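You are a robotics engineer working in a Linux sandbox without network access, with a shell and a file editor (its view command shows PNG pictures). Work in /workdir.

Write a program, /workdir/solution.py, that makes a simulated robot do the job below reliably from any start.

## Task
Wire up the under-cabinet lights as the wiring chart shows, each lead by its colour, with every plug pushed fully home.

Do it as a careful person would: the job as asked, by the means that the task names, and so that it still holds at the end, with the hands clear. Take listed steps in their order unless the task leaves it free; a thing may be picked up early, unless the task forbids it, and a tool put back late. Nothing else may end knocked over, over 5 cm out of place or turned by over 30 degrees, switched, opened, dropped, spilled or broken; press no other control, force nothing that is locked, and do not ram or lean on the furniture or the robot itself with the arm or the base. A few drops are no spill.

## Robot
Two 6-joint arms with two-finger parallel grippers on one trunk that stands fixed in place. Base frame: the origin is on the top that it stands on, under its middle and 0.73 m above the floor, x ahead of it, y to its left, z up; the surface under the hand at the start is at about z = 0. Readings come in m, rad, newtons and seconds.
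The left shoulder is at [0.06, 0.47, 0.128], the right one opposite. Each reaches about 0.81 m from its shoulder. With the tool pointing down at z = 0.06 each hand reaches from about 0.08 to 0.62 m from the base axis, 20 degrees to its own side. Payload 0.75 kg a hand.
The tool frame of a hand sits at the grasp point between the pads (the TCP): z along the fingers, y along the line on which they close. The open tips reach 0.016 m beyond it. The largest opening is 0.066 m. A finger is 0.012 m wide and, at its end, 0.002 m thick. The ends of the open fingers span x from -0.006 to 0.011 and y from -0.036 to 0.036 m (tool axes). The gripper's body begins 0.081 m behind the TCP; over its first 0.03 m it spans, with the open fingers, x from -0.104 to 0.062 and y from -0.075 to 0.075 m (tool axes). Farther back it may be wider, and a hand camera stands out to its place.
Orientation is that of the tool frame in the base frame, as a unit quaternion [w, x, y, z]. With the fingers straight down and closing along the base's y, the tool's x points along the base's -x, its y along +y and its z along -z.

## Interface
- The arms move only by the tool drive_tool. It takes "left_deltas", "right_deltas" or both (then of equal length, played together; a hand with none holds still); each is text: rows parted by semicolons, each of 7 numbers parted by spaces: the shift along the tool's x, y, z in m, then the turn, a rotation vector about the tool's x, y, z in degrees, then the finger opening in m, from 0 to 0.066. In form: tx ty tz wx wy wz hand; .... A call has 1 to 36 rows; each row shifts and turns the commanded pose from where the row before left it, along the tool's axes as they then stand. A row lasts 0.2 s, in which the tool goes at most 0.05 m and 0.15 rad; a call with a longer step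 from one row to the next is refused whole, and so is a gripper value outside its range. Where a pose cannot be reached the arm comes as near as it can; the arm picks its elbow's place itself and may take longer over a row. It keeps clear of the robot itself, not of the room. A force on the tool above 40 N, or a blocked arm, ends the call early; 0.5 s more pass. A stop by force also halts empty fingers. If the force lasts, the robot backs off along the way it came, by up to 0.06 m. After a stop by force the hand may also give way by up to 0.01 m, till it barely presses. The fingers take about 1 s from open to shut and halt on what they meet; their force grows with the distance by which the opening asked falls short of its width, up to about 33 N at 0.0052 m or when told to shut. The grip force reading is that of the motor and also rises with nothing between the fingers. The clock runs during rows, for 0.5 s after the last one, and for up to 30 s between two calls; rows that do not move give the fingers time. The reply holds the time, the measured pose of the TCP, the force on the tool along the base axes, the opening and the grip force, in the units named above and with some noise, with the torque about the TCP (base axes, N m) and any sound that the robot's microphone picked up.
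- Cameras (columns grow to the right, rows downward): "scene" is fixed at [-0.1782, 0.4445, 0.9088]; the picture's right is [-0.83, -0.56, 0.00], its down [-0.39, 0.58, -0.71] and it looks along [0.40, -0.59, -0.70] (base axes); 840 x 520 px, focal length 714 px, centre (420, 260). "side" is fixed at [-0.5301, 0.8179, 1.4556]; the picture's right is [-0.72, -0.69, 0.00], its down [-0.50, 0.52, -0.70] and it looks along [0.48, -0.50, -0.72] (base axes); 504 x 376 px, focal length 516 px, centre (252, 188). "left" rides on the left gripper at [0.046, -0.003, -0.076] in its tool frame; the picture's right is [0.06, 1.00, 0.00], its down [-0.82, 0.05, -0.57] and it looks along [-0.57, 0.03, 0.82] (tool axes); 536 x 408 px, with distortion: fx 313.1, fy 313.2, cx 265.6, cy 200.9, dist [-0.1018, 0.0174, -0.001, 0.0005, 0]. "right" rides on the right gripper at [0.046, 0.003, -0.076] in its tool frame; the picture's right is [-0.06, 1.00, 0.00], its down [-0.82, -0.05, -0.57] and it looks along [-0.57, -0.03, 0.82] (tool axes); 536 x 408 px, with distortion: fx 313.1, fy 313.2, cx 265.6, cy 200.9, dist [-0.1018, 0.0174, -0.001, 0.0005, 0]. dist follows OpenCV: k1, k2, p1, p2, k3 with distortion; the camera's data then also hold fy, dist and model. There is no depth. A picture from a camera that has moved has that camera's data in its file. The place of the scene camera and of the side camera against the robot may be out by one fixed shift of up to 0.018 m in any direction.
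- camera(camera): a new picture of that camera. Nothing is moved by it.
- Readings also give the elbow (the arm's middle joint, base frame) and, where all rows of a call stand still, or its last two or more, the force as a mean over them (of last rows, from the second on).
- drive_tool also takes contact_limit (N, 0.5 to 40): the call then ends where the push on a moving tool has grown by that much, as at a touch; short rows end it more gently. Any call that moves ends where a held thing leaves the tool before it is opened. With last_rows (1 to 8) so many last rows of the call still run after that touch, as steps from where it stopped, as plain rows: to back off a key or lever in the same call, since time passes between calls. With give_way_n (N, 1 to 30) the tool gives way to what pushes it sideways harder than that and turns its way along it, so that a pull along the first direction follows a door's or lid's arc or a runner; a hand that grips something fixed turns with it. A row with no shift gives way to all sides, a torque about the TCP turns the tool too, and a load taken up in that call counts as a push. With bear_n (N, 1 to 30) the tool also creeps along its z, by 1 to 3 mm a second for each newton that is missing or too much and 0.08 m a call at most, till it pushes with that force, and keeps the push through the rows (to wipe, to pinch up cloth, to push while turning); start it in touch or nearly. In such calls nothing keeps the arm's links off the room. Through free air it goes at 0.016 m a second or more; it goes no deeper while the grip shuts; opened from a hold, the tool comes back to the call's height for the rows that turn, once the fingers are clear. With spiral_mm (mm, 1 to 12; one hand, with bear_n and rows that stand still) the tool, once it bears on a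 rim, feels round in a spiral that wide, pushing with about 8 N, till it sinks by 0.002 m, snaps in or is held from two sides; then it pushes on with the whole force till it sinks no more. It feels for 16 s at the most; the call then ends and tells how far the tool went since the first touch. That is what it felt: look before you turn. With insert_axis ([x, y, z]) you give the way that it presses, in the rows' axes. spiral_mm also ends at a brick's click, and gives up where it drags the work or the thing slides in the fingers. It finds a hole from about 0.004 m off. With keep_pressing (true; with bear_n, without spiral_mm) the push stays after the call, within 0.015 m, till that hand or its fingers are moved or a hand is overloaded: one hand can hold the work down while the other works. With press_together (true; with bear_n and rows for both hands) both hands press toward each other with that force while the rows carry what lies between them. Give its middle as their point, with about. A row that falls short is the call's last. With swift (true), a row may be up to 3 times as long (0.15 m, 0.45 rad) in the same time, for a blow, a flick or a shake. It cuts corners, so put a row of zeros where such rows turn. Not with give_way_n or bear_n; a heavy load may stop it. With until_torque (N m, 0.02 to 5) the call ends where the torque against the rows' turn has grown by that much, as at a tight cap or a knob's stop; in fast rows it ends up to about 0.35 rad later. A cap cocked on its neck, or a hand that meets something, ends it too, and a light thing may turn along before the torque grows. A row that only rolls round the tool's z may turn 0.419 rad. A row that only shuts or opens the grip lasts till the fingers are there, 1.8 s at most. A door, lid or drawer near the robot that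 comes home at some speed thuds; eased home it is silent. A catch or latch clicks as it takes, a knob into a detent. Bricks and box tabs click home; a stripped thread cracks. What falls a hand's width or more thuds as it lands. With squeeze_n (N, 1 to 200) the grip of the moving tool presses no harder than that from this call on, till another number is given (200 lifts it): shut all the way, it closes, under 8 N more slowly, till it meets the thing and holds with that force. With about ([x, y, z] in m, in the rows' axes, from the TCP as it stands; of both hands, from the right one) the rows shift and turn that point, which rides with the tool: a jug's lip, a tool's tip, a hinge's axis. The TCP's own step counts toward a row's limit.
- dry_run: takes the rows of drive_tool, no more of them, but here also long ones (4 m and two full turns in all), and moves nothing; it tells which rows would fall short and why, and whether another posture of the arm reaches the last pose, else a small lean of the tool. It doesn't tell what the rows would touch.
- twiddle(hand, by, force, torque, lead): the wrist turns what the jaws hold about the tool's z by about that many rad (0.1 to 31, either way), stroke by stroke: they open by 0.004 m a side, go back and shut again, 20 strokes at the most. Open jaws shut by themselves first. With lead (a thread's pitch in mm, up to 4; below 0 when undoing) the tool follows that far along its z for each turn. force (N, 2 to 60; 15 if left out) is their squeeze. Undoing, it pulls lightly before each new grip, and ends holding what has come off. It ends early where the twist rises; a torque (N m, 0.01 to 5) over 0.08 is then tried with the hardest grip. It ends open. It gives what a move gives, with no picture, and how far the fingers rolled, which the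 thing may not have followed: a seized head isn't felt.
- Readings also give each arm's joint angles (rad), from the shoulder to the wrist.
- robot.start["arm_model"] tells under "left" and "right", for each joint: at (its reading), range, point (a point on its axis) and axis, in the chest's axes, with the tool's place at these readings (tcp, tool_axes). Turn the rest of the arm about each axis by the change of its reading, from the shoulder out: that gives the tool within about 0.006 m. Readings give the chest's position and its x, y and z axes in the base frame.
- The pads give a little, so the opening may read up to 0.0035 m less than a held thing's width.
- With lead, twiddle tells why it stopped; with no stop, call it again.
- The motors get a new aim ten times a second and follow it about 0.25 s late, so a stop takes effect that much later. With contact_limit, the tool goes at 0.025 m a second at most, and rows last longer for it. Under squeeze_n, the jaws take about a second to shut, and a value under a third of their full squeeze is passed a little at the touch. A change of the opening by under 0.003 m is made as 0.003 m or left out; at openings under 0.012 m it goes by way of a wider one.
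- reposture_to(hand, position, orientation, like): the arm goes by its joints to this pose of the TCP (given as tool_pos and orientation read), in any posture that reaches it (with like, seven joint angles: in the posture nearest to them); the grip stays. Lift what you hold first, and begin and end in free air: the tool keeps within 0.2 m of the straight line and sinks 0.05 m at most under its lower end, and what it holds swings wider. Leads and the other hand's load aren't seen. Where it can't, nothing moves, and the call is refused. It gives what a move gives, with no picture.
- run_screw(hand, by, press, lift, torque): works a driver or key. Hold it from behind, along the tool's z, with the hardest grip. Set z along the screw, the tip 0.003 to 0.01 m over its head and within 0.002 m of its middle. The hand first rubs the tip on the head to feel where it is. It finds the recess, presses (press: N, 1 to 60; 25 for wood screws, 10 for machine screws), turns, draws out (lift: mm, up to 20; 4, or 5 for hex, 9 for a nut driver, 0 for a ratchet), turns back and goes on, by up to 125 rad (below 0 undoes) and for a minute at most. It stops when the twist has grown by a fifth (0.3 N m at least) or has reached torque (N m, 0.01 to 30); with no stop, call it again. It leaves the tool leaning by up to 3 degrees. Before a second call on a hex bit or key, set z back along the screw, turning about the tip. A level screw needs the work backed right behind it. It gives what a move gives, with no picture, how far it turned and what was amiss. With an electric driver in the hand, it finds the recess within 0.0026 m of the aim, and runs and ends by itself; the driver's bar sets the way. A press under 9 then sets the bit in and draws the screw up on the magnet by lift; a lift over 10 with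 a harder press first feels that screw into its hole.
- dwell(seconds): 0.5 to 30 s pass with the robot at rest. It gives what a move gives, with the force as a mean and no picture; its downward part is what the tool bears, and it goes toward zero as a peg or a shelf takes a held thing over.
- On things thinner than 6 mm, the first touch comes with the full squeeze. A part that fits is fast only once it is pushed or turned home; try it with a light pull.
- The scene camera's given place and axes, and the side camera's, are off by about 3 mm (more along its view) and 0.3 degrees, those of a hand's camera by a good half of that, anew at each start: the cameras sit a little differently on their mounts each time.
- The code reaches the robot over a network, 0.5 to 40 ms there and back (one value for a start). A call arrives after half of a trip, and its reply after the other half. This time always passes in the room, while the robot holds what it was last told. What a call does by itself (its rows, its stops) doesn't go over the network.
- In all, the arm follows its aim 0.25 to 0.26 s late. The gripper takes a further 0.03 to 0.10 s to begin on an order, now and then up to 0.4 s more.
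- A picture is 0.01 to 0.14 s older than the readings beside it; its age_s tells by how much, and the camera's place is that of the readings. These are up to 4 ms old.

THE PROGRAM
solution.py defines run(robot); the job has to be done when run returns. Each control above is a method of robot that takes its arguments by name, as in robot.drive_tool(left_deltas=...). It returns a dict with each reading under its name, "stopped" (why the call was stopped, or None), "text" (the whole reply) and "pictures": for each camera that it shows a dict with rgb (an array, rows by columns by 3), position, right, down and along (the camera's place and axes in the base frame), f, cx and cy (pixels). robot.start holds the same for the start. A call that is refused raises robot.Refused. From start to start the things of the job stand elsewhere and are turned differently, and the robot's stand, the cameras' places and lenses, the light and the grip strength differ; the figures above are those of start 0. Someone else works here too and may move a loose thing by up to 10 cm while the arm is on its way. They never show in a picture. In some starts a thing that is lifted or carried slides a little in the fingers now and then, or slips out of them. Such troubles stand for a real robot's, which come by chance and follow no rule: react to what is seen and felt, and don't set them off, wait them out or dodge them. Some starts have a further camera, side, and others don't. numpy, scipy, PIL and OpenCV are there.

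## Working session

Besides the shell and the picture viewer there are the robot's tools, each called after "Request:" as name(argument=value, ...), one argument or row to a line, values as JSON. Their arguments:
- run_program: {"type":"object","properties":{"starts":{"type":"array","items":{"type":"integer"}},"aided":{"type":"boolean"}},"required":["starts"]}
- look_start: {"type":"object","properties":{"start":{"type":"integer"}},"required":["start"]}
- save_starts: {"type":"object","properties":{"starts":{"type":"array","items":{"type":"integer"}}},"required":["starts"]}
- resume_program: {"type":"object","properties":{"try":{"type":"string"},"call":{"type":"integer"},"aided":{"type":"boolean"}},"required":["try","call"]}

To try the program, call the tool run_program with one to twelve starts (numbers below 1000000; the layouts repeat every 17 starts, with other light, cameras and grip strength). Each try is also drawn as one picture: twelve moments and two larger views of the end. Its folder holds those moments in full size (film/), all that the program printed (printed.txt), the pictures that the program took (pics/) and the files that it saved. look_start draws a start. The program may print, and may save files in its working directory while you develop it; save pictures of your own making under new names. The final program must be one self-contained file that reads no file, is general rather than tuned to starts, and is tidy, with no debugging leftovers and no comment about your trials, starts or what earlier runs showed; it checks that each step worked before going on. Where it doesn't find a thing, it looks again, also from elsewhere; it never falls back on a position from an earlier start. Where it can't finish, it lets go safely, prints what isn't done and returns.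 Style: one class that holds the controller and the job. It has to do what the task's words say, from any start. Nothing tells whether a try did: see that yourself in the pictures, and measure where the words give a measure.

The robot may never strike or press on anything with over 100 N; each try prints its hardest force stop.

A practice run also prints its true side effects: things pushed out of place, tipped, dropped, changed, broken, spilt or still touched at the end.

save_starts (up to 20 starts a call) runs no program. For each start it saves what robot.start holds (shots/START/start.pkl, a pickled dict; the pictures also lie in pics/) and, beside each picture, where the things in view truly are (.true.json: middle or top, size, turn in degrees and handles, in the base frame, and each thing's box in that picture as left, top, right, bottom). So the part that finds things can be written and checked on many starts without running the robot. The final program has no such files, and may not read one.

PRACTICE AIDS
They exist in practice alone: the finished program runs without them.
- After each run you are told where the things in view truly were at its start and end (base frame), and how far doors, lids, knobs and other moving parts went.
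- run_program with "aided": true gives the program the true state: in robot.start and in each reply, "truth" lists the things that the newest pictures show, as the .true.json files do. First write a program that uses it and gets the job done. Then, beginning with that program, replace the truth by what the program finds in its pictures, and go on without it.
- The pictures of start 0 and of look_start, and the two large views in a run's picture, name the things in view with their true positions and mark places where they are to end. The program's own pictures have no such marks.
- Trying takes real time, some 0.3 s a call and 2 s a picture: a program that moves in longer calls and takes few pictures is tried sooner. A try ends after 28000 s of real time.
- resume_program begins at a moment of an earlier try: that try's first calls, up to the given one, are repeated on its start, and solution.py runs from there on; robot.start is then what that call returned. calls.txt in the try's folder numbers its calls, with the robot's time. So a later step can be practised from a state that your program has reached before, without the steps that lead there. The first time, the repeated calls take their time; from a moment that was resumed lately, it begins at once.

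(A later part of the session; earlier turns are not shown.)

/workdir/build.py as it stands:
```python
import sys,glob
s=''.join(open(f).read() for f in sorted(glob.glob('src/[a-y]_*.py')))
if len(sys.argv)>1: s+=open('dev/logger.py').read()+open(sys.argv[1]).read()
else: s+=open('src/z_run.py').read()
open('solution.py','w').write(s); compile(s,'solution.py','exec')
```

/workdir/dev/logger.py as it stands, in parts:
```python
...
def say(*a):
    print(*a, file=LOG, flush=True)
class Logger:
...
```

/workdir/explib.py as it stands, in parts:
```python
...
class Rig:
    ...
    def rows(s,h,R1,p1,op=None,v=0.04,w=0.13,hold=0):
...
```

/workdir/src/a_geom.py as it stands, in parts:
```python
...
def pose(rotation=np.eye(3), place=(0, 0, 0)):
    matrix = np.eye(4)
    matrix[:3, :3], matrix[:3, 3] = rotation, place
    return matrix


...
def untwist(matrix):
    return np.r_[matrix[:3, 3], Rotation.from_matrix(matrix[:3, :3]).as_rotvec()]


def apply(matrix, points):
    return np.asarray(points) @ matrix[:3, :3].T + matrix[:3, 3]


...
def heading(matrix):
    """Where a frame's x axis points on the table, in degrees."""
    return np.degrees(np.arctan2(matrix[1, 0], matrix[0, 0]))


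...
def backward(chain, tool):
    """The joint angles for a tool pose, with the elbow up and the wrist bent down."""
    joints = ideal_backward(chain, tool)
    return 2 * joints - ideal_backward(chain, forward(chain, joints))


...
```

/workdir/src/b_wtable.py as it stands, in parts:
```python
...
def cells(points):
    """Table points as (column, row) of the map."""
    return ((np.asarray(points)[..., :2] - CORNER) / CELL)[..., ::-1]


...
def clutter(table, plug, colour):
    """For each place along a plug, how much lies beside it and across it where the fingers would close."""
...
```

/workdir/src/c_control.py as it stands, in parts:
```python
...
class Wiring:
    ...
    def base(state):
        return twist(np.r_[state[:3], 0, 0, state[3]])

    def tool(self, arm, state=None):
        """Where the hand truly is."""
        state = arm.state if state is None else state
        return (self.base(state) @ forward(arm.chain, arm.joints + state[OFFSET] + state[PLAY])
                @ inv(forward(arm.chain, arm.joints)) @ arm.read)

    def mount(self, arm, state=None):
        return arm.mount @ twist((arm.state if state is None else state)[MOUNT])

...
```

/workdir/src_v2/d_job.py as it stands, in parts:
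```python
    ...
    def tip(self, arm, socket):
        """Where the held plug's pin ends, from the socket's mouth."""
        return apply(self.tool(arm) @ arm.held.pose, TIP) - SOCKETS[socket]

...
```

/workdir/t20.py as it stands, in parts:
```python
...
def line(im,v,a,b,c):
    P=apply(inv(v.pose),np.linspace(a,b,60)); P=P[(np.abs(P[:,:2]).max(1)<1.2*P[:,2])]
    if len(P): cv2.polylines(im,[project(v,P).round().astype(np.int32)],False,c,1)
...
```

```bash
cd /workdir && cat src/c_control.py
```

```text
# ---------------------------------------------------------------- the controller and the job

# An arm's calibration: the base's x, y, z and yaw in the rail's frame, the joints' fixed
# offsets, the camera's error on its mount and the joints' play, which changes as they move.
BASE, OFFSET, MOUNT, PLAY = slice(0, 4), slice(4, 10), slice(10, 16), slice(16, 22)
SPREAD = np.r_[0.02, 0.02, 0.002, np.radians([2.0, 0.7, 0.7, 0.7, 3.5, 3.5, 3.5]),
               0.002, 0.002, 0.002, np.radians([0.25] * 3), np.radians([0.3] * 6)]

# How far a plug may be from where it is expected: flat on the table, propped up by a cable, in the
# fingers and in its socket; and the poses from which to search for a propped or a slipped one.
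LYING_SPREAD = np.r_[0.008, 0.008, 0.0012, np.radians([3.0, 3.0, 8.0])]
PROPPED_SPREAD = np.r_[0.006, 0.006, 0.012, np.radians([25.0, 20.0, 8.0])]
HELD_SPREAD = np.r_[0.003, 0.001, 0.002, np.radians([0.7, 3.0, 0.7])]
SEATED_SPREAD = np.r_[0.004, 0.001, 0.0005, np.radians([2.0, 1.5, 3.0])]
PROPPED = [np.array([0, 0, z, roll, pitch, 0])
           for z, roll, pitch in product((0, 0.005, 0.011, 0.018, 0.026), (0, -0.5, 0.5), (0, -0.35, 0.35))]
SLIPPED = [np.array([x, 0, z, 0, pitch, 0])
           for x, z, pitch in product((0, -0.004, 0.004), (0, -0.004, 0.004), (0, -0.15, 0.15, -0.3, 0.3))]
# A carried lead has caught when the arm's soft first joint trails by so many rad, or at this force.
SNAG_LAG, SNAG_FORCE = 0.04, 28
# Where to look for loose plugs: x, y and how late to try the place.
STATIONS = ([(-0.19, y, 0.0) for y in np.linspace(-0.27, 0.33, 5)]
            + [(-0.11, y, 0.5) for y in (-0.28, -0.195, -0.045, 0.105, 0.255)]
            + [(-0.27, y, 0.8) for y in np.linspace(-0.1, 0.33, 4)] + [(-0.17, 0.41, 2.0)])
# Grasps of a plug, low or clear of a cable on the table, and grasps of a cable; each with its cost.
PLUG_GRASPS = [Record(hold=grasp(tilt, along, 0, 0.0045 if high else 0.001), along=along, high=high,
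                      cost=abs(tilt - 25) / 25 + 40 * abs(along - PLACES[0]))
               for tilt, along, high in product((25, 20, 30, 15, 35, 10, 40), PLACES, (False, True))]
CABLE_GRASPS = [Record(hold=pose(turn("z", yaw)) @ grasp(tilt, 0, roll, 0), along=0, high=False,
                       cost=abs(tilt) / 40 + abs(roll) / 20)
                for tilt, roll, yaw in product((0, 20, -20), (0, 20, -20), (0, 180))]
MARGIN = 0.003
ORDER = ["red", "yellow", "blue", "black", "white"]
ROUNDS = 26
# The farthest that a command may lie beyond the hand before the arm counts as blocked.
REACH_BEYOND = 0.057
# Turns about the pin, in rad, that keep a plug from jamming.
ROCKING = np.radians(1.8) * np.repeat([(0, 0, 0), (0, 0, 1), (0, 0, -1), (0, 1, 0), (0, -1, 0), (0, 0, 0)], 2, axis=0)


class Wiring:
    def __init__(self, robot):
        self.robot = robot
        self.now = robot.start
        self.arms = {name: self.make_arm(name) for name in ("right", "left")}
        self.working = None
        self.filled, self.home = set(), set()
        self.pushes = {socket: [] for socket in SOCKETS}
        self.draws = dict.fromkeys(CHART, 0)
        self.loose = []
        self.failures = []
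        self.table = blank_map()

    # ------------------------------------------------------------ the arms

    def make_arm(self, name):
        start = self.robot.start
        arm = Record(name=name, opening=OPEN, sag=np.zeros(6), calibrated=False, held=None,
                     chain=make_chain(start["arm_model"][name], np.array(start["chest position"])),
                     state=np.zeros(len(SPREAD)), covariance=np.diag(SPREAD ** 2))
        self.take_readings(arm)
        arm.command, arm.joints_at_look = arm.read, arm.joints
        view = make_view(start["pictures"][name])
        arm.mount = inv(arm.read) @ view.given
        arm.rest = tool_pose((0.32, np.sign(arm.chain.shoulder[1]) * 0.42, 0.3), 0, 0)
        self.measure_fingers(arm, view)
        return arm

    def take_readings(self, arm):
        w, x, y, z = self.now[arm.name + "_orientation"]
        arm.read = pose(Rotation.from_quat([x, y, z, w]).as_matrix(), self.now[arm.name + "_tool_pos"])
        arm.joints = np.array(self.now[arm.name + "_joint angles"])[JOINTS]
        arm.force = np.array(self.now[arm.name + "_force"])
        arm.gap = self.now[arm.name + "_opening"]

    @staticmethod
    def base(state):
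        return twist(np.r_[state[:3], 0, 0, state[3]])

    def tool(self, arm, state=None):
        """Where the hand truly is."""
        state = arm.state if state is None else state
        return (self.base(state) @ forward(arm.chain, arm.joints + state[OFFSET] + state[PLAY])
                @ inv(forward(arm.chain, arm.joints)) @ arm.read)

    def mount(self, arm, state=None):
        return arm.mount @ twist((arm.state if state is None else state)[MOUNT])

    def joints_for(self, arm, tool):
        """The joint readings at which the hand is truly at that pose."""
        return (backward(arm.chain, inv(self.base(arm.state)) @ tool)
                - arm.state[OFFSET] - arm.state[PLAY])

    @staticmethod
    def room(arm, joints):
        """How far the joints are from their stops, a straight elbow and a straight wrist."""
        low, high = arm.chain.range.T
        return min((joints - low).min(), (high - joints).min(), joints[2] - 0.3, joints[4] - 0.2)

    def drive(self, arm, path, opening=None):
        """Command the poses of the path, one a row; gives why it was stopped, if it was."""
        arm.opening = arm.opening if opening is None else opening
        path = [row for start, goal in zip([arm.command] + path, path) for row in self.route(arm, start, goal, 0.048)]
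        for first in range(0, len(path), 36):
            rows = []
            for target in path[first:first + 36]:
                step = untwist(inv(arm.command) @ target)
                rows.append(" ".join("%.6f" % v for v in (*step[:3], *np.degrees(step[3:]), arm.opening)))
                arm.command = target
            self.now = self.robot.drive_tool(**{arm.name + "_deltas": ";".join(rows)})
            self.take_readings(arm)
            if self.now["stopped"] or "out of reach" in self.now["text"]:
                arm.command = arm.read
                return self.now["stopped"] or "out of reach"
        return None

    def route(self, arm, start, goal, step=0.04):
        """Rows from one commanded pose to another: straight if the arm allows, else by its joints."""
        limits = step, min(6 * step, 0.13)
        change = untwist(inv(start) @ goal)
        count = int((np.linalg.norm(change.reshape(2, 3), axis=1) / limits).max()) + 1
        if count == 1:
            return [goal]
        path = [start @ twist(change * k / count) for k in range(count + 1)]
        joints = np.array([backward(arm.chain, target) for target in path])
        if (np.abs(np.diff(joints, axis=0)).max() < 0.3
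                and all(self.room(arm, between) > -0.08 for between in joints[1:-1])):
            return path[1:]
        while True:
            path = [start] + [forward(arm.chain, between)
                              for between in np.linspace(joints[0], joints[-1], count + 1)[1:-1]] + [goal]
            steps = np.array([untwist(inv(a) @ b) for a, b in zip(path, path[1:])])
            if (np.linalg.norm(steps.reshape(-1, 2, 3), axis=2) <= limits).all():
                return path[1:]
            count += 1

    def path_through(self, arm, tools, step):
        """The poses, as the joints will read them, from the present one through the given ones."""
        path = [arm.read]
        for tool in tools:
            path += self.route(arm, path[-1], forward(arm.chain, self.joints_for(arm, tool)), step)
        return path

    def follow(self, arm, path, opening=None, free=True):
        """Go along a path, each joint's command leading it by what its sag and friction take."""
        path = path[1:-1] + self.route(arm, path[-2], path[-1], 0.012)
        passed = backward(arm.chain, arm.read)
        sides = np.clip((backward(arm.chain, arm.command) - passed - arm.sag) / FRICTION, -1, 1)
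        commands = []
        for target in path:
            joints = backward(arm.chain, target)
            moving = np.abs(joints - passed) > 0.001
            sides, passed = np.where(moving, np.sign(joints - passed), sides), np.where(moving, joints, passed)
            commands.append(forward(arm.chain, joints + arm.sag + sides * FRICTION))
        stopped = self.drive(arm, commands + commands[-1:], opening)
        if stopped:
            raise RuntimeError(stopped)
        if free:
            short = np.clip(joints - backward(arm.chain, arm.read), -0.015, 0.015)
            arm.sag = np.clip(arm.sag + 0.6 * short, -0.025, 0.025)

    def move(self, arm, *tools, opening=None, step=0.04, free=True):
        self.follow(arm, self.path_through(arm, tools, step), opening, free)

    def settle(self, arm, tool, tolerance, opening=None):
        """Move gently to a pose, and again while the hand is off it by more than the tolerance."""
        for _ in range(3):
            self.move(arm, tool, opening=opening, step=0.008)
            if np.linalg.norm((self.tool(arm) - tool)[:3, 3]) < tolerance:
                break

    def haul(self, arm, *tools):
        """Move a held lead in short stretches, giving way if it catches; tells whether it got there."""
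        path = self.path_through(arm, tools, 0.03)
        for stretch in range(1, len(path)):
            self.follow(arm, [arm.read, path[stretch]])
            lag = backward(arm.chain, arm.command) - arm.joints
            if abs(lag[0]) > SNAG_LAG or np.linalg.norm(arm.force) > SNAG_FORCE:
                arm.sag[0] = 0
                self.follow(arm, [arm.read, path[max(stretch - 2, 0)]], free=False)
                return False
        return True

    def grip(self, arm, opening):
        self.drive(arm, [arm.command] * 2, opening)

    def travel(self, arm, goal, opening=None):
        """Take the empty hand to a pose, high enough to pass over the devices and the leads."""
        ends = [withdrawn(tool, 0.09 - tool[2, 3]) for tool in (self.tool(arm), goal) if tool[2, 3] < 0.08]
        self.move(arm, *ends, goal, opening=opening)

    def park(self, arm):
        self.travel(arm, self.base(arm.state) @ arm.rest, OPEN)

    def use(self, name):
        """Make an arm the working one, with the other out of its way."""
        arm = self.arms[name]
        if self.working is not arm:
            self.park(self.working)
            if not arm.calibrated:
                arm.state[BASE] = self.working.state[BASE]
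            self.working = arm
            self.park(arm)
        if not arm.calibrated and not self.calibrate(arm):
            raise RuntimeError("the %s hand's camera does not see the rail" % name)
        return arm

    # ------------------------------------------------------------ looking

    def find_rail(self):
        """Find the rail in the fixed cameras' pictures, or else from the right hand."""
        arm = self.working = self.arms["right"]
        pictures = [picture for name, picture in self.robot.start["pictures"].items() if name not in self.arms]
        for y in (-0.2, -0.05, -0.35, None):
            found = [find_rail_on_table(make_view(picture)) for picture in pictures]
            for rail, _ in sorted(found, key=lambda result: -result[1]):
                for each in self.arms.values():
                    each.state[BASE] = np.r_[inv(rail)[:3, 3], -np.radians(heading(rail))]
                if self.calibrate(arm):
                    return
            if y is not None:
                self.move(arm, self.base(arm.state) @ tool_pose((0.28, y, 0.3), 0, 5))
                pictures = [self.robot.camera(camera=arm.name)["pictures"][arm.name]]
        raise RuntimeError("the rail with the sockets is not in view")

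    def calibrate(self, arm):
        """Look at the rail from three places; tells whether it was seen."""
        first, second, close = (-0.1, 0.14, 0.03) if arm.name == "right" else (0.32, 0.22, 0.26)
        for y in (first, second):
            self.move(arm, tool_pose((-0.08, y, 0.22), 0, 20), opening=OPEN)
            self.look(arm)
        if arm.calibrated:
            self.move(arm, tool_pose((-0.07, close, 0.11), 0, 35))
            self.look(arm)
        return arm.calibrated

    def measure_fingers(self, arm, view):
        """Learn from the fingers' edges how the camera sits on the hand."""
        result = fit(view, lambda state: inv(self.mount(arm, state)), arm.state, arm.covariance,
                     lambda seen, reach: match_fingers(view, seen, reach, arm.gap), (24, 12, 6, 4, 3))
        arm.fingers_known = result.share > 0.75
        if arm.fingers_known:
            arm.state, arm.covariance = result.state, result.covariance

    def look(self, arm):
        """A picture from the hand; what it shows of the rail corrects the arm's calibration."""
        view = make_view(self.robot.camera(camera=arm.name)["pictures"][arm.name])
        arm.read = view.given @ inv(arm.mount)
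        if not arm.fingers_known:
            self.measure_fingers(arm, view)
        if arm.held:
            self.measure_held(arm, view)
        fingers = view.hidden = finger_mask(view, self.mount(arm), arm.gap, 3 if arm.fingers_known else 20)
        kept = np.ones(len(SPREAD))
        kept[PLAY] = 0.9 * np.exp(-np.abs(arm.joints - arm.joints_at_look).max() / 0.2)
        arm.joints_at_look = arm.joints
        arm.state = kept * arm.state
        arm.covariance = np.outer(kept, kept) * arm.covariance + np.diag((1 - kept ** 2) * SPREAD ** 2)

        def model(state):
            return inv(self.tool(arm, state) @ self.mount(arm, state))

        def matcher(seen, reach):
            return match_rail(view, seen, reach, [name for name in SOCKETS if name not in self.filled])

        for socket in self.filled:
            hide_plug(view, model(arm.state) @ seated(socket), 3)
        if arm.held:
            hide_plug(view, inv(self.mount(arm)) @ arm.held.pose, 2)
        start, reaches = None, (8, 4, 2)
        if not arm.calibrated:
            rough, _ = aim_at_rail(view, model(arm.state), 12)
            start, reaches = state_for(model, rough, arm.state, arm.covariance), (14, 10, 8, 6, 4, 2)
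        result = fit(view, model, arm.state, arm.covariance, matcher, reaches, start)
        view.located = result.share > (0.35 if arm.calibrated else 0.6) and result.support > 12 and result.surprise < 7
        if view.located:
            arm.state, arm.covariance, arm.calibrated = result.state, result.covariance, True
        view.pose, view.hidden = inv(model(arm.state)), fingers
        return view

    def measure_held(self, arm, view):
        """See how the plug sits in the fingers; a poor match leaves what is known as it is."""
        held = arm.held
        if held.colour == "black":
            view.hidden = finger_mask(view, self.mount(arm), arm.gap, 0)
        seen = inv(self.mount(arm)) @ held.gripped
        for starts, spread, least in (([untwist(inv(held.gripped) @ held.pose)], HELD_SPREAD, 22),
                                      (SLIPPED, 2 * HELD_SPREAD, 38)):
            result = fit_plug(view, seen, held.colour, spread, (8, 5, 3, 2), starts)
            if result.share > 0.78 and result.support > least or result.support > 80 and starts is SLIPPED:
                held.pose = held.gripped @ twist(result.state)
                return

    def look_down(self, spot, distance):
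        """Map the table round a spot from above, with whichever hand gets there."""
        for arm in (self.working, *self.arms.values()):
            if self.viewpoint(arm, spot, distance) is not None:
                self.use(arm.name)
                self.travel(arm, self.viewpoint(arm, spot, distance), OPEN)
                break
        view = self.look(self.working)
        for socket in self.filled:
            hide_plug(view, inv(view.pose) @ seated(socket), 2)
        table = table_map(view)
        merge(self.table, table)
        return table

    def viewpoint(self, arm, spot, distance):
        """A pose over a spot of the table, leaning toward the shoulder no more than reach demands."""
        spot = np.r_[np.clip(spot[:2], (-0.33, -0.28), (-0.06, 0.42)), 0.0]
        outward = spot[:2] - apply(self.base(arm.state), arm.chain.shoulder)[:2]
        spot[:2] += unit(outward) * max(0.22 - np.linalg.norm(outward), 0)
        axis = unit(np.cross(np.r_[outward, 0], [0, 0, 1]))
        for lean in np.radians(np.arange(0, 46, 5)):
            tool = twist(np.r_[spot, lean * axis]) @ tool_pose((0, 0, distance), 0, -10)
            if self.room(arm, self.joints_for(arm, tool)) > 0.15:
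                return tool
        return None
```

```bash
cd /workdir && cat src/d_job.py
```

```text
    def survey(self):
        """Find the loose plugs, looking first where they were last seen."""
        wanted = {colour: len(self.free_sockets(colour)) for colour in CHART}
        stations, found, self.table = list(STATIONS), [], blank_map()
        while stations:
            sure = [plug for plug in found if plug.score > 0.65 or not self.failures_at(plug)
                    and any(old.colour == plug.colour and apart(old.pose, plug.pose) < 0.006 for old in self.loose)]
            missing = [colour for colour in CHART if sum(plug.colour == colour for plug in sure) < wanted[colour]]
            if not missing:
                break
            clues = [old.pose[1, 3] for old in self.loose if old.colour in missing
                     and not any(apart(old.pose, plug.pose) < 0.02 for plug in sure)]
            here = self.tool(self.working)[1, 3]
            station = min(stations, key=lambda s: s[2] + 0.2 * abs(s[1] - here)
                          + min((abs(s[1] - y) for y in clues), default=0))
            stations.remove(station)
            table = self.look_down(station, 0.18)
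            found = best_plugs(found + [plug for colour in missing for plug in find_plugs(table, colour)], wanted)
        self.loose = found

    def look_closely(self, plug):
        """See a plug from straight above, and what lies beside it."""
        for shift in ((0, 0), (-0.025, 0.025), (-0.025, -0.025)):
            table = self.look_down(plug.pose[:2, 3] + shift, 0.11)
            near = [other for other in find_plugs(table, plug.colour) if apart(other.pose, plug.pose) < 0.025]
            if near:
                best = max(near, key=lambda other: other.score)
                if best.score > plug.score - 0.1 or apart(best.pose, plug.pose) < 0.005:
                    plug.pose, plug.clutter = best.pose, best.clutter
                    return
        raise RuntimeError("the %s plug is no longer where it was" % plug.colour)

    def follow_cable(self, plug, length):
        """Trace a plug's cable for that length, looking along it as far as is needed."""
        cable = []
        for _ in range(5):
            traced = trace_cable(self.table.leads[plug.colour], plug.pose, length)
            if cable and len(traced) <= len(cable):
                break
            cable = traced or [plug.pose]
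            self.look_down(cable[-1][:2, 3], 0.13)
        return traced

    # ------------------------------------------------------------ planning

    def free_sockets(self, colour):
        return [socket for socket in CHART[colour] if socket not in self.filled]

    def failures_at(self, plug):
        return sum(apart(plug.pose, failure) < 0.02 for failure in self.failures)

    def strain(self, arm, tool):
        """A cost that grows as a pose, or the way to it, nears the end of the arm's reach."""
        room = min(self.room(arm, self.joints_for(arm, each)) for each in (tool, withdrawn(tool, 0.07)))
        return 4 * max(0.3 - room, 0) if room > 0.04 else np.inf

    def obstacles(self, target):
        """The boxes that the hand keeps clear of on its way to a target."""
        base = self.base(self.working.state)
        feet = [apply(base, [*place[:2], 0]) for place in [np.zeros(2)] + [a.chain.shoulder for a in self.arms.values()]]
        return [*SURROUNDINGS, *(part[:2] for part in RAIL_PARTS),
                *(foot + [(-half, -half, 0), (half, half, top)]
                  for foot in feet for half, top in ((0.1, 0.02), (0.07, 0.3))),
                *(plug_box(socket) for socket in self.filled if apart(seated(socket), target) > 0.001)]

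    def way_for(self, thing, target, grasps, arm_costs):
        """The best arm and grasp to take a thing to a pose; its cost is infinite if there is none."""
        boxes, best = self.obstacles(target), Record(cost=np.inf, crowding=np.inf)
        hanging = any(abs(SOCKETS[socket][1] - thing.pose[1, 3]) < 0.035 for socket in self.filled)
        for name, option in product(arm_costs, grasps):
            arm, (beside, across) = self.arms[name], thing.clutter[option.along]
            over = option.high and not (hanging and thing.pose[0, 3] > -0.1)
            crowding = 12 * across + (3 if over else 12) * beside + 0.6 * option.high
            cost = option.cost + crowding + arm_costs[name] + 0.5 * (arm is not self.working)
            ends = upright(thing.pose) @ option.hold, target @ option.hold
            for end in ends:
                cost += self.strain(arm, end) if cost < best.cost else 0
            if cost < best.cost and all(gap_to(withdrawn(end, by), boxes) > MARGIN
                                        for end, by in product(ends, (0, 0.03, 0.06))):
                best = Record(cost=cost, crowding=crowding, arm=arm, hold=option.hold, start=ends[0], end=ends[1])
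        return best

    def way_to_socket(self, plug, socket, arms=("right", "left")):
        """An arm pushes the better, the less it has to reach sideways; one that has failed comes later."""
        aside = {name: SOCKETS[socket][1] - apply(self.base(self.arms[name].state), self.arms[name].chain.shoulder)[1]
                 for name in arms}
        return self.way_for(plug, seated(socket), PLUG_GRASPS, {
            name: 10 * max(abs(aside[name]) - 0.35, 0) + self.pushes[socket].count(name) for name in arms})

    def way_to_draw(self, plug, cable, ideal):
        """Where to take a plug's cable, and where to pull it, so that the plug comes to lie free."""
        anchors = [seated(socket) for socket in CHART[plug.colour] if socket in self.filled]
        others = np.maximum(self.table.taken - self.table.leads[plug.colour], 0)
        earlier = self.order()[:self.order().index(plug.colour)]
        twins = [other.pose for other in self.loose if other.colour == plug.colour and not anchors] or [plug.pose]
        middle, width = np.mean(twins, axis=0)[:3, 3], 0.025 if anchors else 0.05
        spots, grips, options = [], [], []
        for x, y in product(np.arange(-0.1, -0.25, -0.015), middle[1] + np.arange(-0.09, 0.1, 0.03)):
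            spot = lying(x, y, 0)
            if x < middle[0] - 0.02 and apart(spot, plug.pose) > 0.04:
                spots.append((4 * (middle[0] - x) + 8 * abs(y - middle[1])
                              + 15 * cover(others, spot, (-0.04, 0.03), (-width, width))
                              + sum(in_loop((x, y + side * (width - 0.025)), colour, 0.04)
                                    for side in (1, -1) for colour in earlier), spot))
        for index, frame in list(enumerate(cable))[2::2]:
            length = TIP[0] + STRIDE * (index + 1)
            clutter = (max(cover(self.table.taken, frame, (-0.009, 0.009), (side * 0.006, side * 0.018))
                           for side in (1, -1)), cover(others, frame, (-0.009, 0.009), (-0.006, 0.006)))
            grips.append((25 * abs(length - ideal) + 12 * sum(clutter), length, Record(pose=frame, clutter={0: clutter})))
        for (grip_cost, length, grip), (spot_cost, spot) in product(sorted(grips, key=lambda each: each[0])[:5], spots):
            place = spot[:3, 3] + (length - 0.008) * unit(unit(spot[:3, 3] - middle) - [1, 0, 0])
            target = pose(grip.pose[:3, :3], place)
            if all(apart(target, anchor) < 0.85 * (LEAD_LENGTH[plug.colour] - length) for anchor in anchors):
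                options.append((grip_cost + spot_cost, grip, target))
        for _, grip, target in sorted(options, key=lambda option: option[0])[:80]:
            way = self.way_for(grip, target, CABLE_GRASPS, dict.fromkeys(self.arms, 0))
            if way.cost - way.crowding < 2.5:
                return way
        raise RuntimeError("the %s lead cannot be pulled clear" % plug.colour)

    def order(self):
        """The leads in the order in which they are to be plugged in."""
        def rank(colour):
            plugs = [plug for plug in self.loose if plug.colour == colour]
            setbacks = sum(self.failures_at(plug) for plug in plugs) // 4 + (not plugs)
            return bool(self.free_sockets(colour)), setbacks, len(self.free_sockets(colour)), ORDER.index(colour)

        return sorted(CHART, key=rank)

    def choose(self):
        """The loose plug to take next, and its socket; a plug is not taken past its twin."""
        for colour in self.order():
            plugs = sorted((plug for plug in self.loose if plug.colour == colour), key=lambda plug: -plug.pose[1, 3])
            if len(plugs) == 2:
                options = [(apart(plug.pose, seated(socket)) + 0.1 * self.failures_at(plug)
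                            + 10 * max(0.05 - side * (SOCKETS[socket][1] - twin.pose[1, 3]), 0), plug, socket)
                           for plug, twin, socket, side in zip(plugs, plugs[::-1], CHART[colour], (1, -1))]
            else:
                options = [(apart(plug.pose, seated(socket)), plug, socket)
                           for plug, socket in product(plugs, self.free_sockets(colour))]
            if options:
                return min(options, key=lambda option: option[0])[1:]
        raise RuntimeError("no loose plug is in view")

    def in_the_way(self, colour):
        """A plug of a loose lead over which this lead would come to hang, if there is one."""
        plugs = [plug for plug in self.loose if plug.colour != colour and in_loop(plug.pose[:2, 3], colour, 0.025)
                 and len(self.free_sockets(plug.colour)) == 2 and not self.draws[plug.colour]]
        return min(plugs, key=lambda plug: (plug.pose[1, 3]), default=None)

    # ------------------------------------------------------------ handling a lead

    def draw_clear(self, plug):
        """Pull a plug to a free place by its cable, or a wholly loose lead by its middle."""
        self.draws[plug.colour] += 1
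        whole = len(self.free_sockets(plug.colour)) == 2
        ideal = LEAD_LENGTH[plug.colour] / 2 if whole else 0.06
        way = self.way_to_draw(plug, self.follow_cable(plug, ideal + 0.04), ideal)
        arm = self.use(way.arm.name)
        self.travel(arm, withdrawn(way.start, 0.04), 0.03)
        self.settle(arm, withdrawn(way.start, 0.012), 0.003)
        for height in np.arange(0.003, -0.01, -0.003):
            before = self.tool(arm)[2, 3]
            self.move(arm, shifted(way.start, [0, 0, height]), step=0.004, free=False)
            if height < 0.002 and before - self.tool(arm)[2, 3] < 0.001:
                break
        self.grip(arm, 0)
        self.haul(arm, *(shifted(end, [0, 0, 0.04 if whole else 0.015]) for end in (way.start, way.end)))
        self.move(arm, shifted(self.tool(arm), [0, 0, way.end[2, 3] + 0.008 - self.tool(arm)[2, 3]]), step=0.012)
        self.release(arm)

    def measure_lying(self, arm, plug, first):
        """Correct a loose plug's pose from a new picture; at first it may be far off, or propped up."""
        view = self.look(arm)
        seen = inv(view.pose) @ plug.pose
        result = fit_plug(view, seen, plug.colour, LYING_SPREAD, (20, 14, 10, 6, 4, 2) if first else (8, 4, 2))
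        if first:
            propped = fit_plug(view, seen, plug.colour, PROPPED_SPREAD, (12, 8, 5, 3, 2), PROPPED)
            if propped.share > 0.7 and propped.support - propped.surprise ** 2 > result.support - result.surprise ** 2 + 3:
                result = propped
        if result.share < 0.45 or result.support < 25:
            raise RuntimeError("the %s plug is not under the hand" % plug.colour)
        plug.pose = plug.pose @ twist(result.state)
        ray = plug.pose[:3, 3] - view.pose[:3, 3]
        plug.pose = shifted(plug.pose, ray / ray[2] * max(-0.001 - apply(plug.pose, PLUG_PARTS[0])[:, 2].min(), 0))

    def close_on(self, arm, plug, hold):
        """Shut the fingers on a plug, and note where it must then sit in them."""
        self.grip(arm, 0)
        miss = untwist(hold @ inv(self.tool(arm)) @ upright(plug.pose)) * [1, 0, 1, 0, 1, 0]
        arm.held = Record(colour=plug.colour, gripped=inv(hold) @ twist(miss), pose=inv(hold) @ twist(miss))
        self.check_grip(arm)

    def pick(self, arm, plug, socket, way):
        """Take a loose plug from the sides, and lift it."""
        self.travel(arm, withdrawn(way.start, 0.045), 0.04)
        self.measure_lying(arm, plug, True)
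        way = self.way_to_socket(plug, socket, [arm.name])
        if way.cost == np.inf:
            raise RuntimeError("the %s plug cannot be reached" % plug.colour)
        for _ in range(3):
            self.move(arm, withdrawn(upright(plug.pose) @ way.hold, 0.02), opening=NARROW, step=0.01)
            self.measure_lying(arm, plug, False)
            if np.linalg.norm((withdrawn(upright(plug.pose) @ way.hold, 0.02) - self.tool(arm))[:3, 3]) < 0.003:
                break
        self.settle(arm, upright(plug.pose) @ way.hold, 0.002)
        self.close_on(arm, plug, way.hold)
        tip = apply(plug.pose, TIP)
        if any(abs(SOCKETS[other][1] - tip[1]) < 0.03 for other in self.filled) and tip[0] > -0.045:
            self.move(arm, shifted(self.tool(arm), [-0.045 - tip[0], 0, 0.004]), step=0.01, free=False)
        self.move(arm, withdrawn(self.tool(arm), 0.035), step=0.01)
        self.look_at_held(arm)

    def check_grip(self, arm):
        if arm.gap < 0.008:
            arm.held = None
            raise RuntimeError("the plug is not in the fingers")
        if arm.gap > 0.0128:
            raise RuntimeError("the fingers hold more than the plug")

    def look_at_held(self, arm):
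        self.check_grip(arm)
        view = self.look(arm)
        if not 3 < np.degrees(np.arcsin(arm.held.pose[2, 0])) < 50:
            raise RuntimeError("the plug has turned in the fingers")
        return view

    def carry(self, arm, target):
        """Take the held plug over the leads, to above and before the target; tells whether it got there."""
        return self.haul(arm, *(pose(end[:3, :3], (min(end[0, 3], -0.055), end[1, 3], 0.055)) @ inv(arm.held.pose)
                                for end in (self.tool(arm) @ arm.held.pose, target)))

    def release(self, arm):
        self.grip(arm, NARROW)
        arm.held = None
        self.move(arm, withdrawn(self.tool(arm), 0.045), step=0.012)

    def tip(self, arm, socket):
        """Where the held plug's pin ends, from the socket's mouth."""
        return apply(self.tool(arm) @ arm.held.pose, TIP) - SOCKETS[socket]

    def holding(self, arm, socket, depth, aside):
        """The hand's pose with the held plug's pin that deep in the socket."""
        return shifted(seated(socket, depth), np.r_[0, aside]) @ inv(arm.held.pose)

    def pressing(self, arm, tool, force):
        """The command with which the hand, at that pose, slides on and pushes straight toward the rail."""
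        pin = apply(arm.held.pose, TIP)
        joints = self.joints_for(arm, tool)
        lag = arm.sag + FRICTION * np.sign(self.joints_for(arm, shifted(tool, (0.002, 0, 0))) - joints)
        lever = jacobian(lambda at: apply(self.base(arm.state) @ forward(arm.chain, at + arm.state[OFFSET]), pin),
                         joints)[0]
        strain = force * lever / STIFFNESS
        while True:
            command = forward(arm.chain, joints + lag + strain)
            if np.linalg.norm((command - arm.read)[:3, 3]) < REACH_BEYOND or np.abs(strain).max() < 0.001:
                return command
            strain[np.abs(strain).argmax()] *= 0.97

    def line_up(self, arm, socket, aside):
        """Bring the pin to just before the socket's mouth."""
        for depth, tolerance in ((-0.02, 0.01), (-0.009, 0.003), (-0.003, 0.0012)):
            for _ in range(6):
                self.move(arm, self.holding(arm, socket, depth, aside), step=-0.7 * depth + 0.002)
                self.look_at_held(arm)
                if np.linalg.norm(self.tip(arm, socket)[1:] - aside) < tolerance:
                    break

    def push(self, arm, socket, aside=(0, 0)):
        """Push harder and harder, rocking the plug, till it snaps home or shows that it has missed."""
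        trim = np.zeros(3)
        for force in range(4, 34, 3):
            tool = self.holding(arm, socket, min(self.tip(arm, socket)[0] + 0.001, PIN_LENGTH), aside)
            stopped = self.drive(arm, [self.pressing(arm, swung(tool, SOCKETS[socket], trim + rock), force)
                                       for rock in ROCKING])
            if "snap" in self.now["text"]:
                self.filled.add(socket)
                self.home.add(socket)
            if socket in self.home or stopped or arm.gap < 0.008:
                break
            self.look(arm)
            tip = self.tip(arm, socket)
            if socket not in self.filled and (np.linalg.norm(tip[1:]) > 0.0045 or tip[0] < 0.003 and force >= 7):
                break
            if force >= 7:
                self.filled.add(socket)
            trim = np.clip(trim - 0.6 * untwist(self.tool(arm) @ arm.held.pose)[3:], -0.06, 0.06)
        if not stopped:
            self.drive(arm, [self.pressing(arm, self.tool(arm), less) for less in np.linspace(force, -2, 8)[1:]])

    def plug_in(self, arm, socket):
        """Try the held plug in its socket, a little to the sides too, till its pin goes in."""
        for aside in 0.0012 * np.array([(0, 0), (0, 0), (0, 1), (0, -1), (1, 0), (-1, 0)]):
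            self.line_up(arm, socket, aside)
            self.move(arm, self.holding(arm, socket, 0.004, aside), step=0.002, free=False)
            self.look_at_held(arm)
            self.push(arm, socket, aside)
            if socket in self.filled:
                return
            self.check_grip(arm)
            self.move(arm, shifted(self.tool(arm), [-0.018, 0, 0]), step=0.005, free=False)
        raise RuntimeError("the pin does not find the socket '%s'" % socket)

    def check_socket(self, arm, socket):
        """Note what a new picture shows of a socket; gives the pose of the plug in it, if one is seen."""
        view = self.look(arm)
        seen = inv(view.pose)
        result = fit_plug(view, seen @ seated(socket), LEAD_FOR[socket], SEATED_SPREAD, (6, 4, 2),
                          [np.r_[short, np.zeros(5)] for short in (0, -0.003, -0.006)])
        if result.share > 0.75 and result.support > 40:
            if result.state[0] > -0.0007:
                self.home.add(socket)
            elif result.state[0] < -0.002:
                self.home.discard(socket)
            return seated(socket) @ twist(result.state)
        if match_socket(view, seen, SOCKETS[socket], 4) is not None:
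            self.filled.discard(socket)
            self.home.discard(socket)
        return None

    def leave(self, arm, socket):
        """Let go of a plug that has been pushed in, and see how it sits."""
        self.pushes[socket].append(arm.name)
        self.release(arm)
        self.check_socket(arm, socket)

    def press_home(self, socket):
        """Take a new grip on a plug that is part of the way in, and push it again."""
        plug = Record(colour=LEAD_FOR[socket], pose=seated(socket, 0.006), clutter=NO_CLUTTER)
        way = self.way_to_socket(plug, socket)
        arm = self.use(way.arm.name)
        self.travel(arm, withdrawn(way.start, 0.045), NARROW)
        for by in (0.02, 0.02, 0):
            measured = self.check_socket(arm, socket)
            if socket in self.home or socket not in self.filled:
                return
            plug.pose = plug.pose if measured is None else measured
            self.settle(arm, withdrawn(upright(plug.pose) @ way.hold, by), 0.002)
        self.close_on(arm, plug, way.hold)
        self.look(arm)
        self.push(arm, socket)
        self.leave(arm, socket)

    def let_go(self):
        """Put down what the working hand holds, and lift it clear."""
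        arm = self.working
        if arm.opening >= NARROW:
            return
        self.grip(arm, 0)
        if (arm.held and arm.gap > 0.008
                and not any(np.abs(self.tip(arm, socket) - [0.008, 0, 0]).max() < 0.005 for socket in self.filled)):
            plug = self.tool(arm) @ arm.held.pose
            if plug[0, 3] > -0.045:
                self.move(arm, shifted(self.tool(arm), [-0.05 - plug[0, 3], 0, 0]), step=0.006, free=False)
            spots = [lying(min(plug[0, 3], -0.085) - back, plug[1, 3] + side, heading(plug))
                     for back, side in product((0, 0.025, 0.05), (0, -0.025, 0.025))]
            self.carry(arm, min(spots, key=lambda spot: apart(spot, plug)
                                + cover(self.table.taken, spot, (-0.03, 0.025), (-0.02, 0.02))))
            plug = self.tool(arm) @ arm.held.pose
            spot = lying(*plug[:2, 3], heading(plug))
            self.failures.append(spot)
            for height in (0.015, 0.003):
                self.move(arm, shifted(spot, [0, 0, height]) @ inv(arm.held.pose), step=0.01, free=height > 0.01)
        self.release(arm)

    # ------------------------------------------------------------ the job

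    def wire_one(self):
        """Take one loose plug to its socket, or clear the way for that."""
        self.survey()
        plug, socket = self.choose()
        obstacle = self.in_the_way(plug.colour)
        if obstacle:
            return self.draw_clear(obstacle)
        place, failures = plug.pose, self.failures_at(plug)
        self.failures.append(place)
        self.look_closely(plug)
        way = self.way_to_socket(plug, socket)
        if way.cost == np.inf or (way.crowding > 2.2) != (failures % 2 == 1):
            return self.draw_clear(plug)
        arm = self.use(way.arm.name)
        self.pick(arm, plug, socket, way)
        if not self.carry(arm, seated(socket)):
            raise RuntimeError("the %s lead has caught on something" % plug.colour)
        self.plug_in(arm, socket)
        self.failures.pop()
        self.loose = [other for other in self.loose if other is not plug]
        self.leave(arm, socket)

    def inspect(self):
        """Look at every plug in the rail once more."""
        for socket in SOCKETS:
            plug = Record(pose=seated(socket), clutter=NO_CLUTTER)
            way = self.way_for(plug, plug.pose, PLUG_GRASPS, {name: 5 * (name != "right") for name in self.arms})
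            arm = self.use(way.arm.name)
            self.travel(arm, withdrawn(way.start, 0.06), OPEN)
            self.check_socket(arm, socket)

    def next_step(self):
        """Do the next thing that is needed; tells whether the job is done."""
        self.let_go()
        short = min(self.filled - self.home, key=lambda socket: (len(self.pushes[socket]), socket), default=None)
        if short and (len(self.pushes[short]) < 3 or len(self.filled) == len(SOCKETS)):
            self.press_home(short)
        elif len(self.filled) < len(SOCKETS):
            self.wire_one()
        else:
            self.inspect()
            return len(self.home) == len(SOCKETS)
        return False

    def run(self):
        self.find_rail()
        for _ in range(ROUNDS):
            try:
                if self.next_step():
                    break
            except RuntimeError as trouble:
                print("Trying again:", trouble)
        self.let_go()
        self.park(self.working)
```

```bash
cd /workdir && cat lg.sh rg.sh ov.py && ls runs && cat > dev/full.py <<'EOF'

import functools, traceback, os, re
FITS=[]; PF=[]; VIEWS=open('views.pkl','wb')
_fit=fit; _fit_plug=fit_plug
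def fit(*a,**k):
    r=_fit(*a,**k); FITS.append(r); del FITS[:-5]; return r
def fit_plug(*a,**k):
    r=_fit_plug(*a,**k); PF.append(r); return r
def mm(v): return '['+' '.join('%.1f'%(x*1e3) for x in v)+']'
def dg(v): return '['+' '.join('%.1f'%x for x in np.degrees(v))+']'
def ps(P): return '(%.0f,%.0f,%.0f)'%(P[0,3]*1e3,P[1,3]*1e3,heading(P))
def fs(f): return '%s %s sh %.2f sup %.0f'%(mm(f.state[:3]),dg(f.state[3:]),f.share,f.support)
def wrap(name,before=None,after=None):
    f=getattr(Wiring,name)
    @functools.wraps(f)
    def g(s,*a,**k):
        if before: before(s,*a,**k)
        try: o=f(s,*a,**k)
        except RuntimeError as e:
            if not hasattr(e,'said'): say(s.robot.n,'TROUBLE in',name,e); e.said=1
            raise
        if after: after(s,o,*a,**k)
        return o
    setattr(Wiring,name,g)
def a_look(s,v,arm):
    x=FITS[-1]; t=''
    if arm.held:
        t=' held '+' | '.join(fs(h) for h in PF)
        if getattr(s,'sock',None): t+=' tip '+mm(s.tip(arm,s.sock))+' ang '+dg(untwist(s.tool(arm)@arm.held.pose)[3:])
    del PF[:]
    say(s.robot.n,'  look',arm.name[0],int(v.located),'sh %.2f sup %.0f sur %.1f so %d'%(x.share,x.support,x.surprise,(x.rows[:,7]>10).sum()//2)+t)
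    pickle.dump((s.robot.n,Record(pose=v.pose,mount=s.mount(arm),tool=s.tool(arm),base=s.base(arm.state),filled=set(s.filled),gap=arm.gap,arm=arm.name,held=arm.held and Record(**vars(arm.held)),sock=getattr(s,'sock',None))),VIEWS); VIEWS.flush()
wrap('look',lambda s,a:PF.clear(),a_look)
def a_move(s,o,arm,*T,**k):
    say(s.robot.n,'  move',arm.name[0],'to',mm(T[-1][:3,3]),'err',mm((s.tool(arm)-T[-1])[:3,3]),'F',arm.force,'gap %.4f'%arm.gap,'sag',mm(arm.sag))
wrap('move',after=a_move)
def a_follow(s,o,arm,*a,**k):
    if getattr(s,'hauling',0): say(s.robot.n,'  haul',mm(s.tool(arm)[:3,3]),'lag',mm(backward(arm.chain,arm.command)-arm.joints),'F',arm.force,'gap %.4f'%arm.gap)
wrap('follow',after=a_follow)
wrap('haul',lambda s,*a:setattr(s,'hauling',1),lambda s,o,*a:(setattr(s,'hauling',0),o or say(s.robot.n,'SNAG')))
def a_drive(s,o,arm,*a,**k):
    if getattr(s,'pushing',None) and arm.held: say(s.robot.n,'  push',o or '','tip',mm(s.tip(arm,s.sock)),'ang',dg(untwist(s.tool(arm)@arm.held.pose)[3:]),'cmd',mm((arm.command-arm.read)[:3,3]),'F',arm.force,'gap %.4f'%arm.gap)
wrap('drive',after=a_drive)
wrap('push',lambda s,*a:setattr(s,'pushing',1),lambda s,o,*a:(setattr(s,'pushing',0),say(s.robot.n,'PUSHED',a[1],a[1] in s.home)))
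def mosaic(s,tag):
    t=s.table; im=np.full(t.taken.shape+(3,),128,np.float32); im[~np.isfinite(t.distance)]=90
    for c,rgb in dict(red=(0,0,255),blue=(255,0,0),yellow=(0,255,255),white=(255,255,255),black=(0,0,0)).items():
        a=t.leads[c][...,None]; im=im*(1-a)+a*np.array(rgb)
    im=np.ascontiguousarray(im.clip(0,255).astype(np.uint8))
    for p in s.loose:
        a,b=cells(apply(p.pose,[(0,0,0),(0.03,0,0)])).round().astype(int); cv2.line(im,tuple(a.tolist()),tuple(b.tolist()),(0,255,0),1)
    cv2.imwrite('map_%04d_%s.png'%(s.robot.n,tag),im[::-1,::-1])
wrap('survey',after=lambda s,o:(mosaic(s,'s'),say(s.robot.n,'SURVEY',' '.join('%s%s%.2f'%(p.colour[:3],ps(p.pose),p.score) for p in sorted(s.loose,key=lambda p:p.colour)))))
wrap('choose',after=lambda s,o:(setattr(s,'sock',None),say(s.robot.n,'CHOOSE',o[0].colour,ps(o[0].pose),o[1])))
def ws(w): return 'none' if w.cost==np.inf else '%s tilt %.0f %s cost %.1f crowd %.1f'%(w.arm.name,np.degrees(np.arcsin(w.hold[0,2])),mm(w.hold[:3,3]),w.cost,w.crowding)
wrap('way_to_socket',after=lambda s,w,plug,*a:say(s.robot.n,'PLAN',plug.colour,ps(plug.pose),ws(w),' '.join('%.0f/%.0f'%(100*a,100*b) for a,b in plug.clutter.values())))
wrap('way_to_draw',after=lambda s,w,plug,cable,ideal:(mosaic(s,'d'),say(s.robot.n,'DRAW',plug.colour,ps(plug.pose),'cable %d ideal %.0f'%(23+4*len(cable),ideal*1e3),mm(w.start[:3,3]),'->',mm(w.end[:3,3]),ws(w))))
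wrap('measure_lying',after=lambda s,o,arm,plug,first:say(s.robot.n,'  lying',ps(plug.pose),'z %.1f'%(plug.pose[2,3]*1e3),' | '.join(fs(h) for h in PF)))
wrap('check_socket',after=lambda s,o,arm,sock:say(s.robot.n,'DEPTH',sock,(lambda f:'%.1f sh %.2f sup %.0f'%(10+f.state[0]*1e3,f.share,f.support))(PF[-1]),'home' if sock in s.home else 'SHORT' if sock in s.filled else 'EMPTY'))
wrap('plug_in',lambda s,arm,sock,*a:setattr(s,'sock',sock))
wrap('press_home',lambda s,sock:(setattr(s,'sock',sock),say(s.robot.n,'PRESS',sock)))
def dump(s):
    s.hauling=s.pushing=0
    pickle.dump({k:v for k,v in vars(s).items() if k not in('robot','now','table')},open('state_%d.pkl'%s.robot.n,'wb'))
wrap('next_step',dump)
for n in ('wire_one','pick','look_closely','draw_clear','let_go','next_step'): wrap(n)
def run(robot):
    r=Logger(robot); t=time.process_time()
    number=int(re.findall(r'start(\d+)',os.getcwd())[-1])
    if os.path.exists('/workdir/dev/variant.py') or 'variant' in globals(): globals().get('variant',lambda n:None)(number)
    w=Wiring(r)
    try: w.run()
    except Exception: say(traceback.format_exc()); print(traceback.format_exc()[-200:])
    r.camera(camera='scene')
    say('END',len(w.home),len(w.filled),'calls',r.n,'clock',w.now['clock'],'cpu %.0f'%(time.process_time()-t))
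EOF
python3 build.py dev/full.py && echo ok
```

```text
#!/bin/bash
# lg.sh RUN PATTERN : compact log view
grep -E "$2" runs/$1*/log.txt | sed -e 's/stopped in row.*measured one/STOP/' -e 's/ gap 0.010.//' -e 's/drive_tool {} None//' | tr -s ' ' | cut -c1-${3:-130}
#!/bin/bash
# rg.sh RUN a b : log lines in a call range
awk -v a=$2 -v b=$3 '$1>=a && $1<=b' runs/$1*/log.txt | sed -e 's/stopped in row.*measured one/STOP/' -e 's/ gap 0.010.//' -e 's/ sur [0-9.]*//' | tr -s ' ' | cut -c1-${4:-170}
from lib import *
# ov.py RUN [files...] : film frames rectified to the table (rail frame), rail at top
def top(img,view,rail,z=0.002,res=0.001):
    X,Y=np.meshgrid(np.arange(0.08,-0.36,-res),np.arange(0.46,-0.40,-res),indexing='ij')
    P=apply(inv(view.given)@rail,np.dstack([X,Y,0*X+z])); return sample(img,project(view,P)).astype(np.uint8)
if __name__=='__main__':
    ims=[]
    for r in sys.argv[1:]:
        L=calls(r); v=make_view(L[0][2]['pictures']['scene']); rail,_=find_rail_on_table(v)
        i=max(i for i,e in enumerate(L) if 'scene' in e[2].get('pictures',{}))
        v=make_view(L[i][2]['pictures']['scene']); im=np.ascontiguousarray(top(v.rgb,v,rail)[:,:,::-1]); cv2.putText(im,r,(5,20),0,.6,(0,255,255),2); ims.append(im)
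    sheet(ims,cols=2)
002_start0
003_start0
003_start1
003_start5
003_start8
004_start0
005_start1
005_start10
005_start13
005_start15
005_start2
005_start3
005_start5
005_start7
006_start0
007_start0
008_start1
008_start3
008_start5
ok
```

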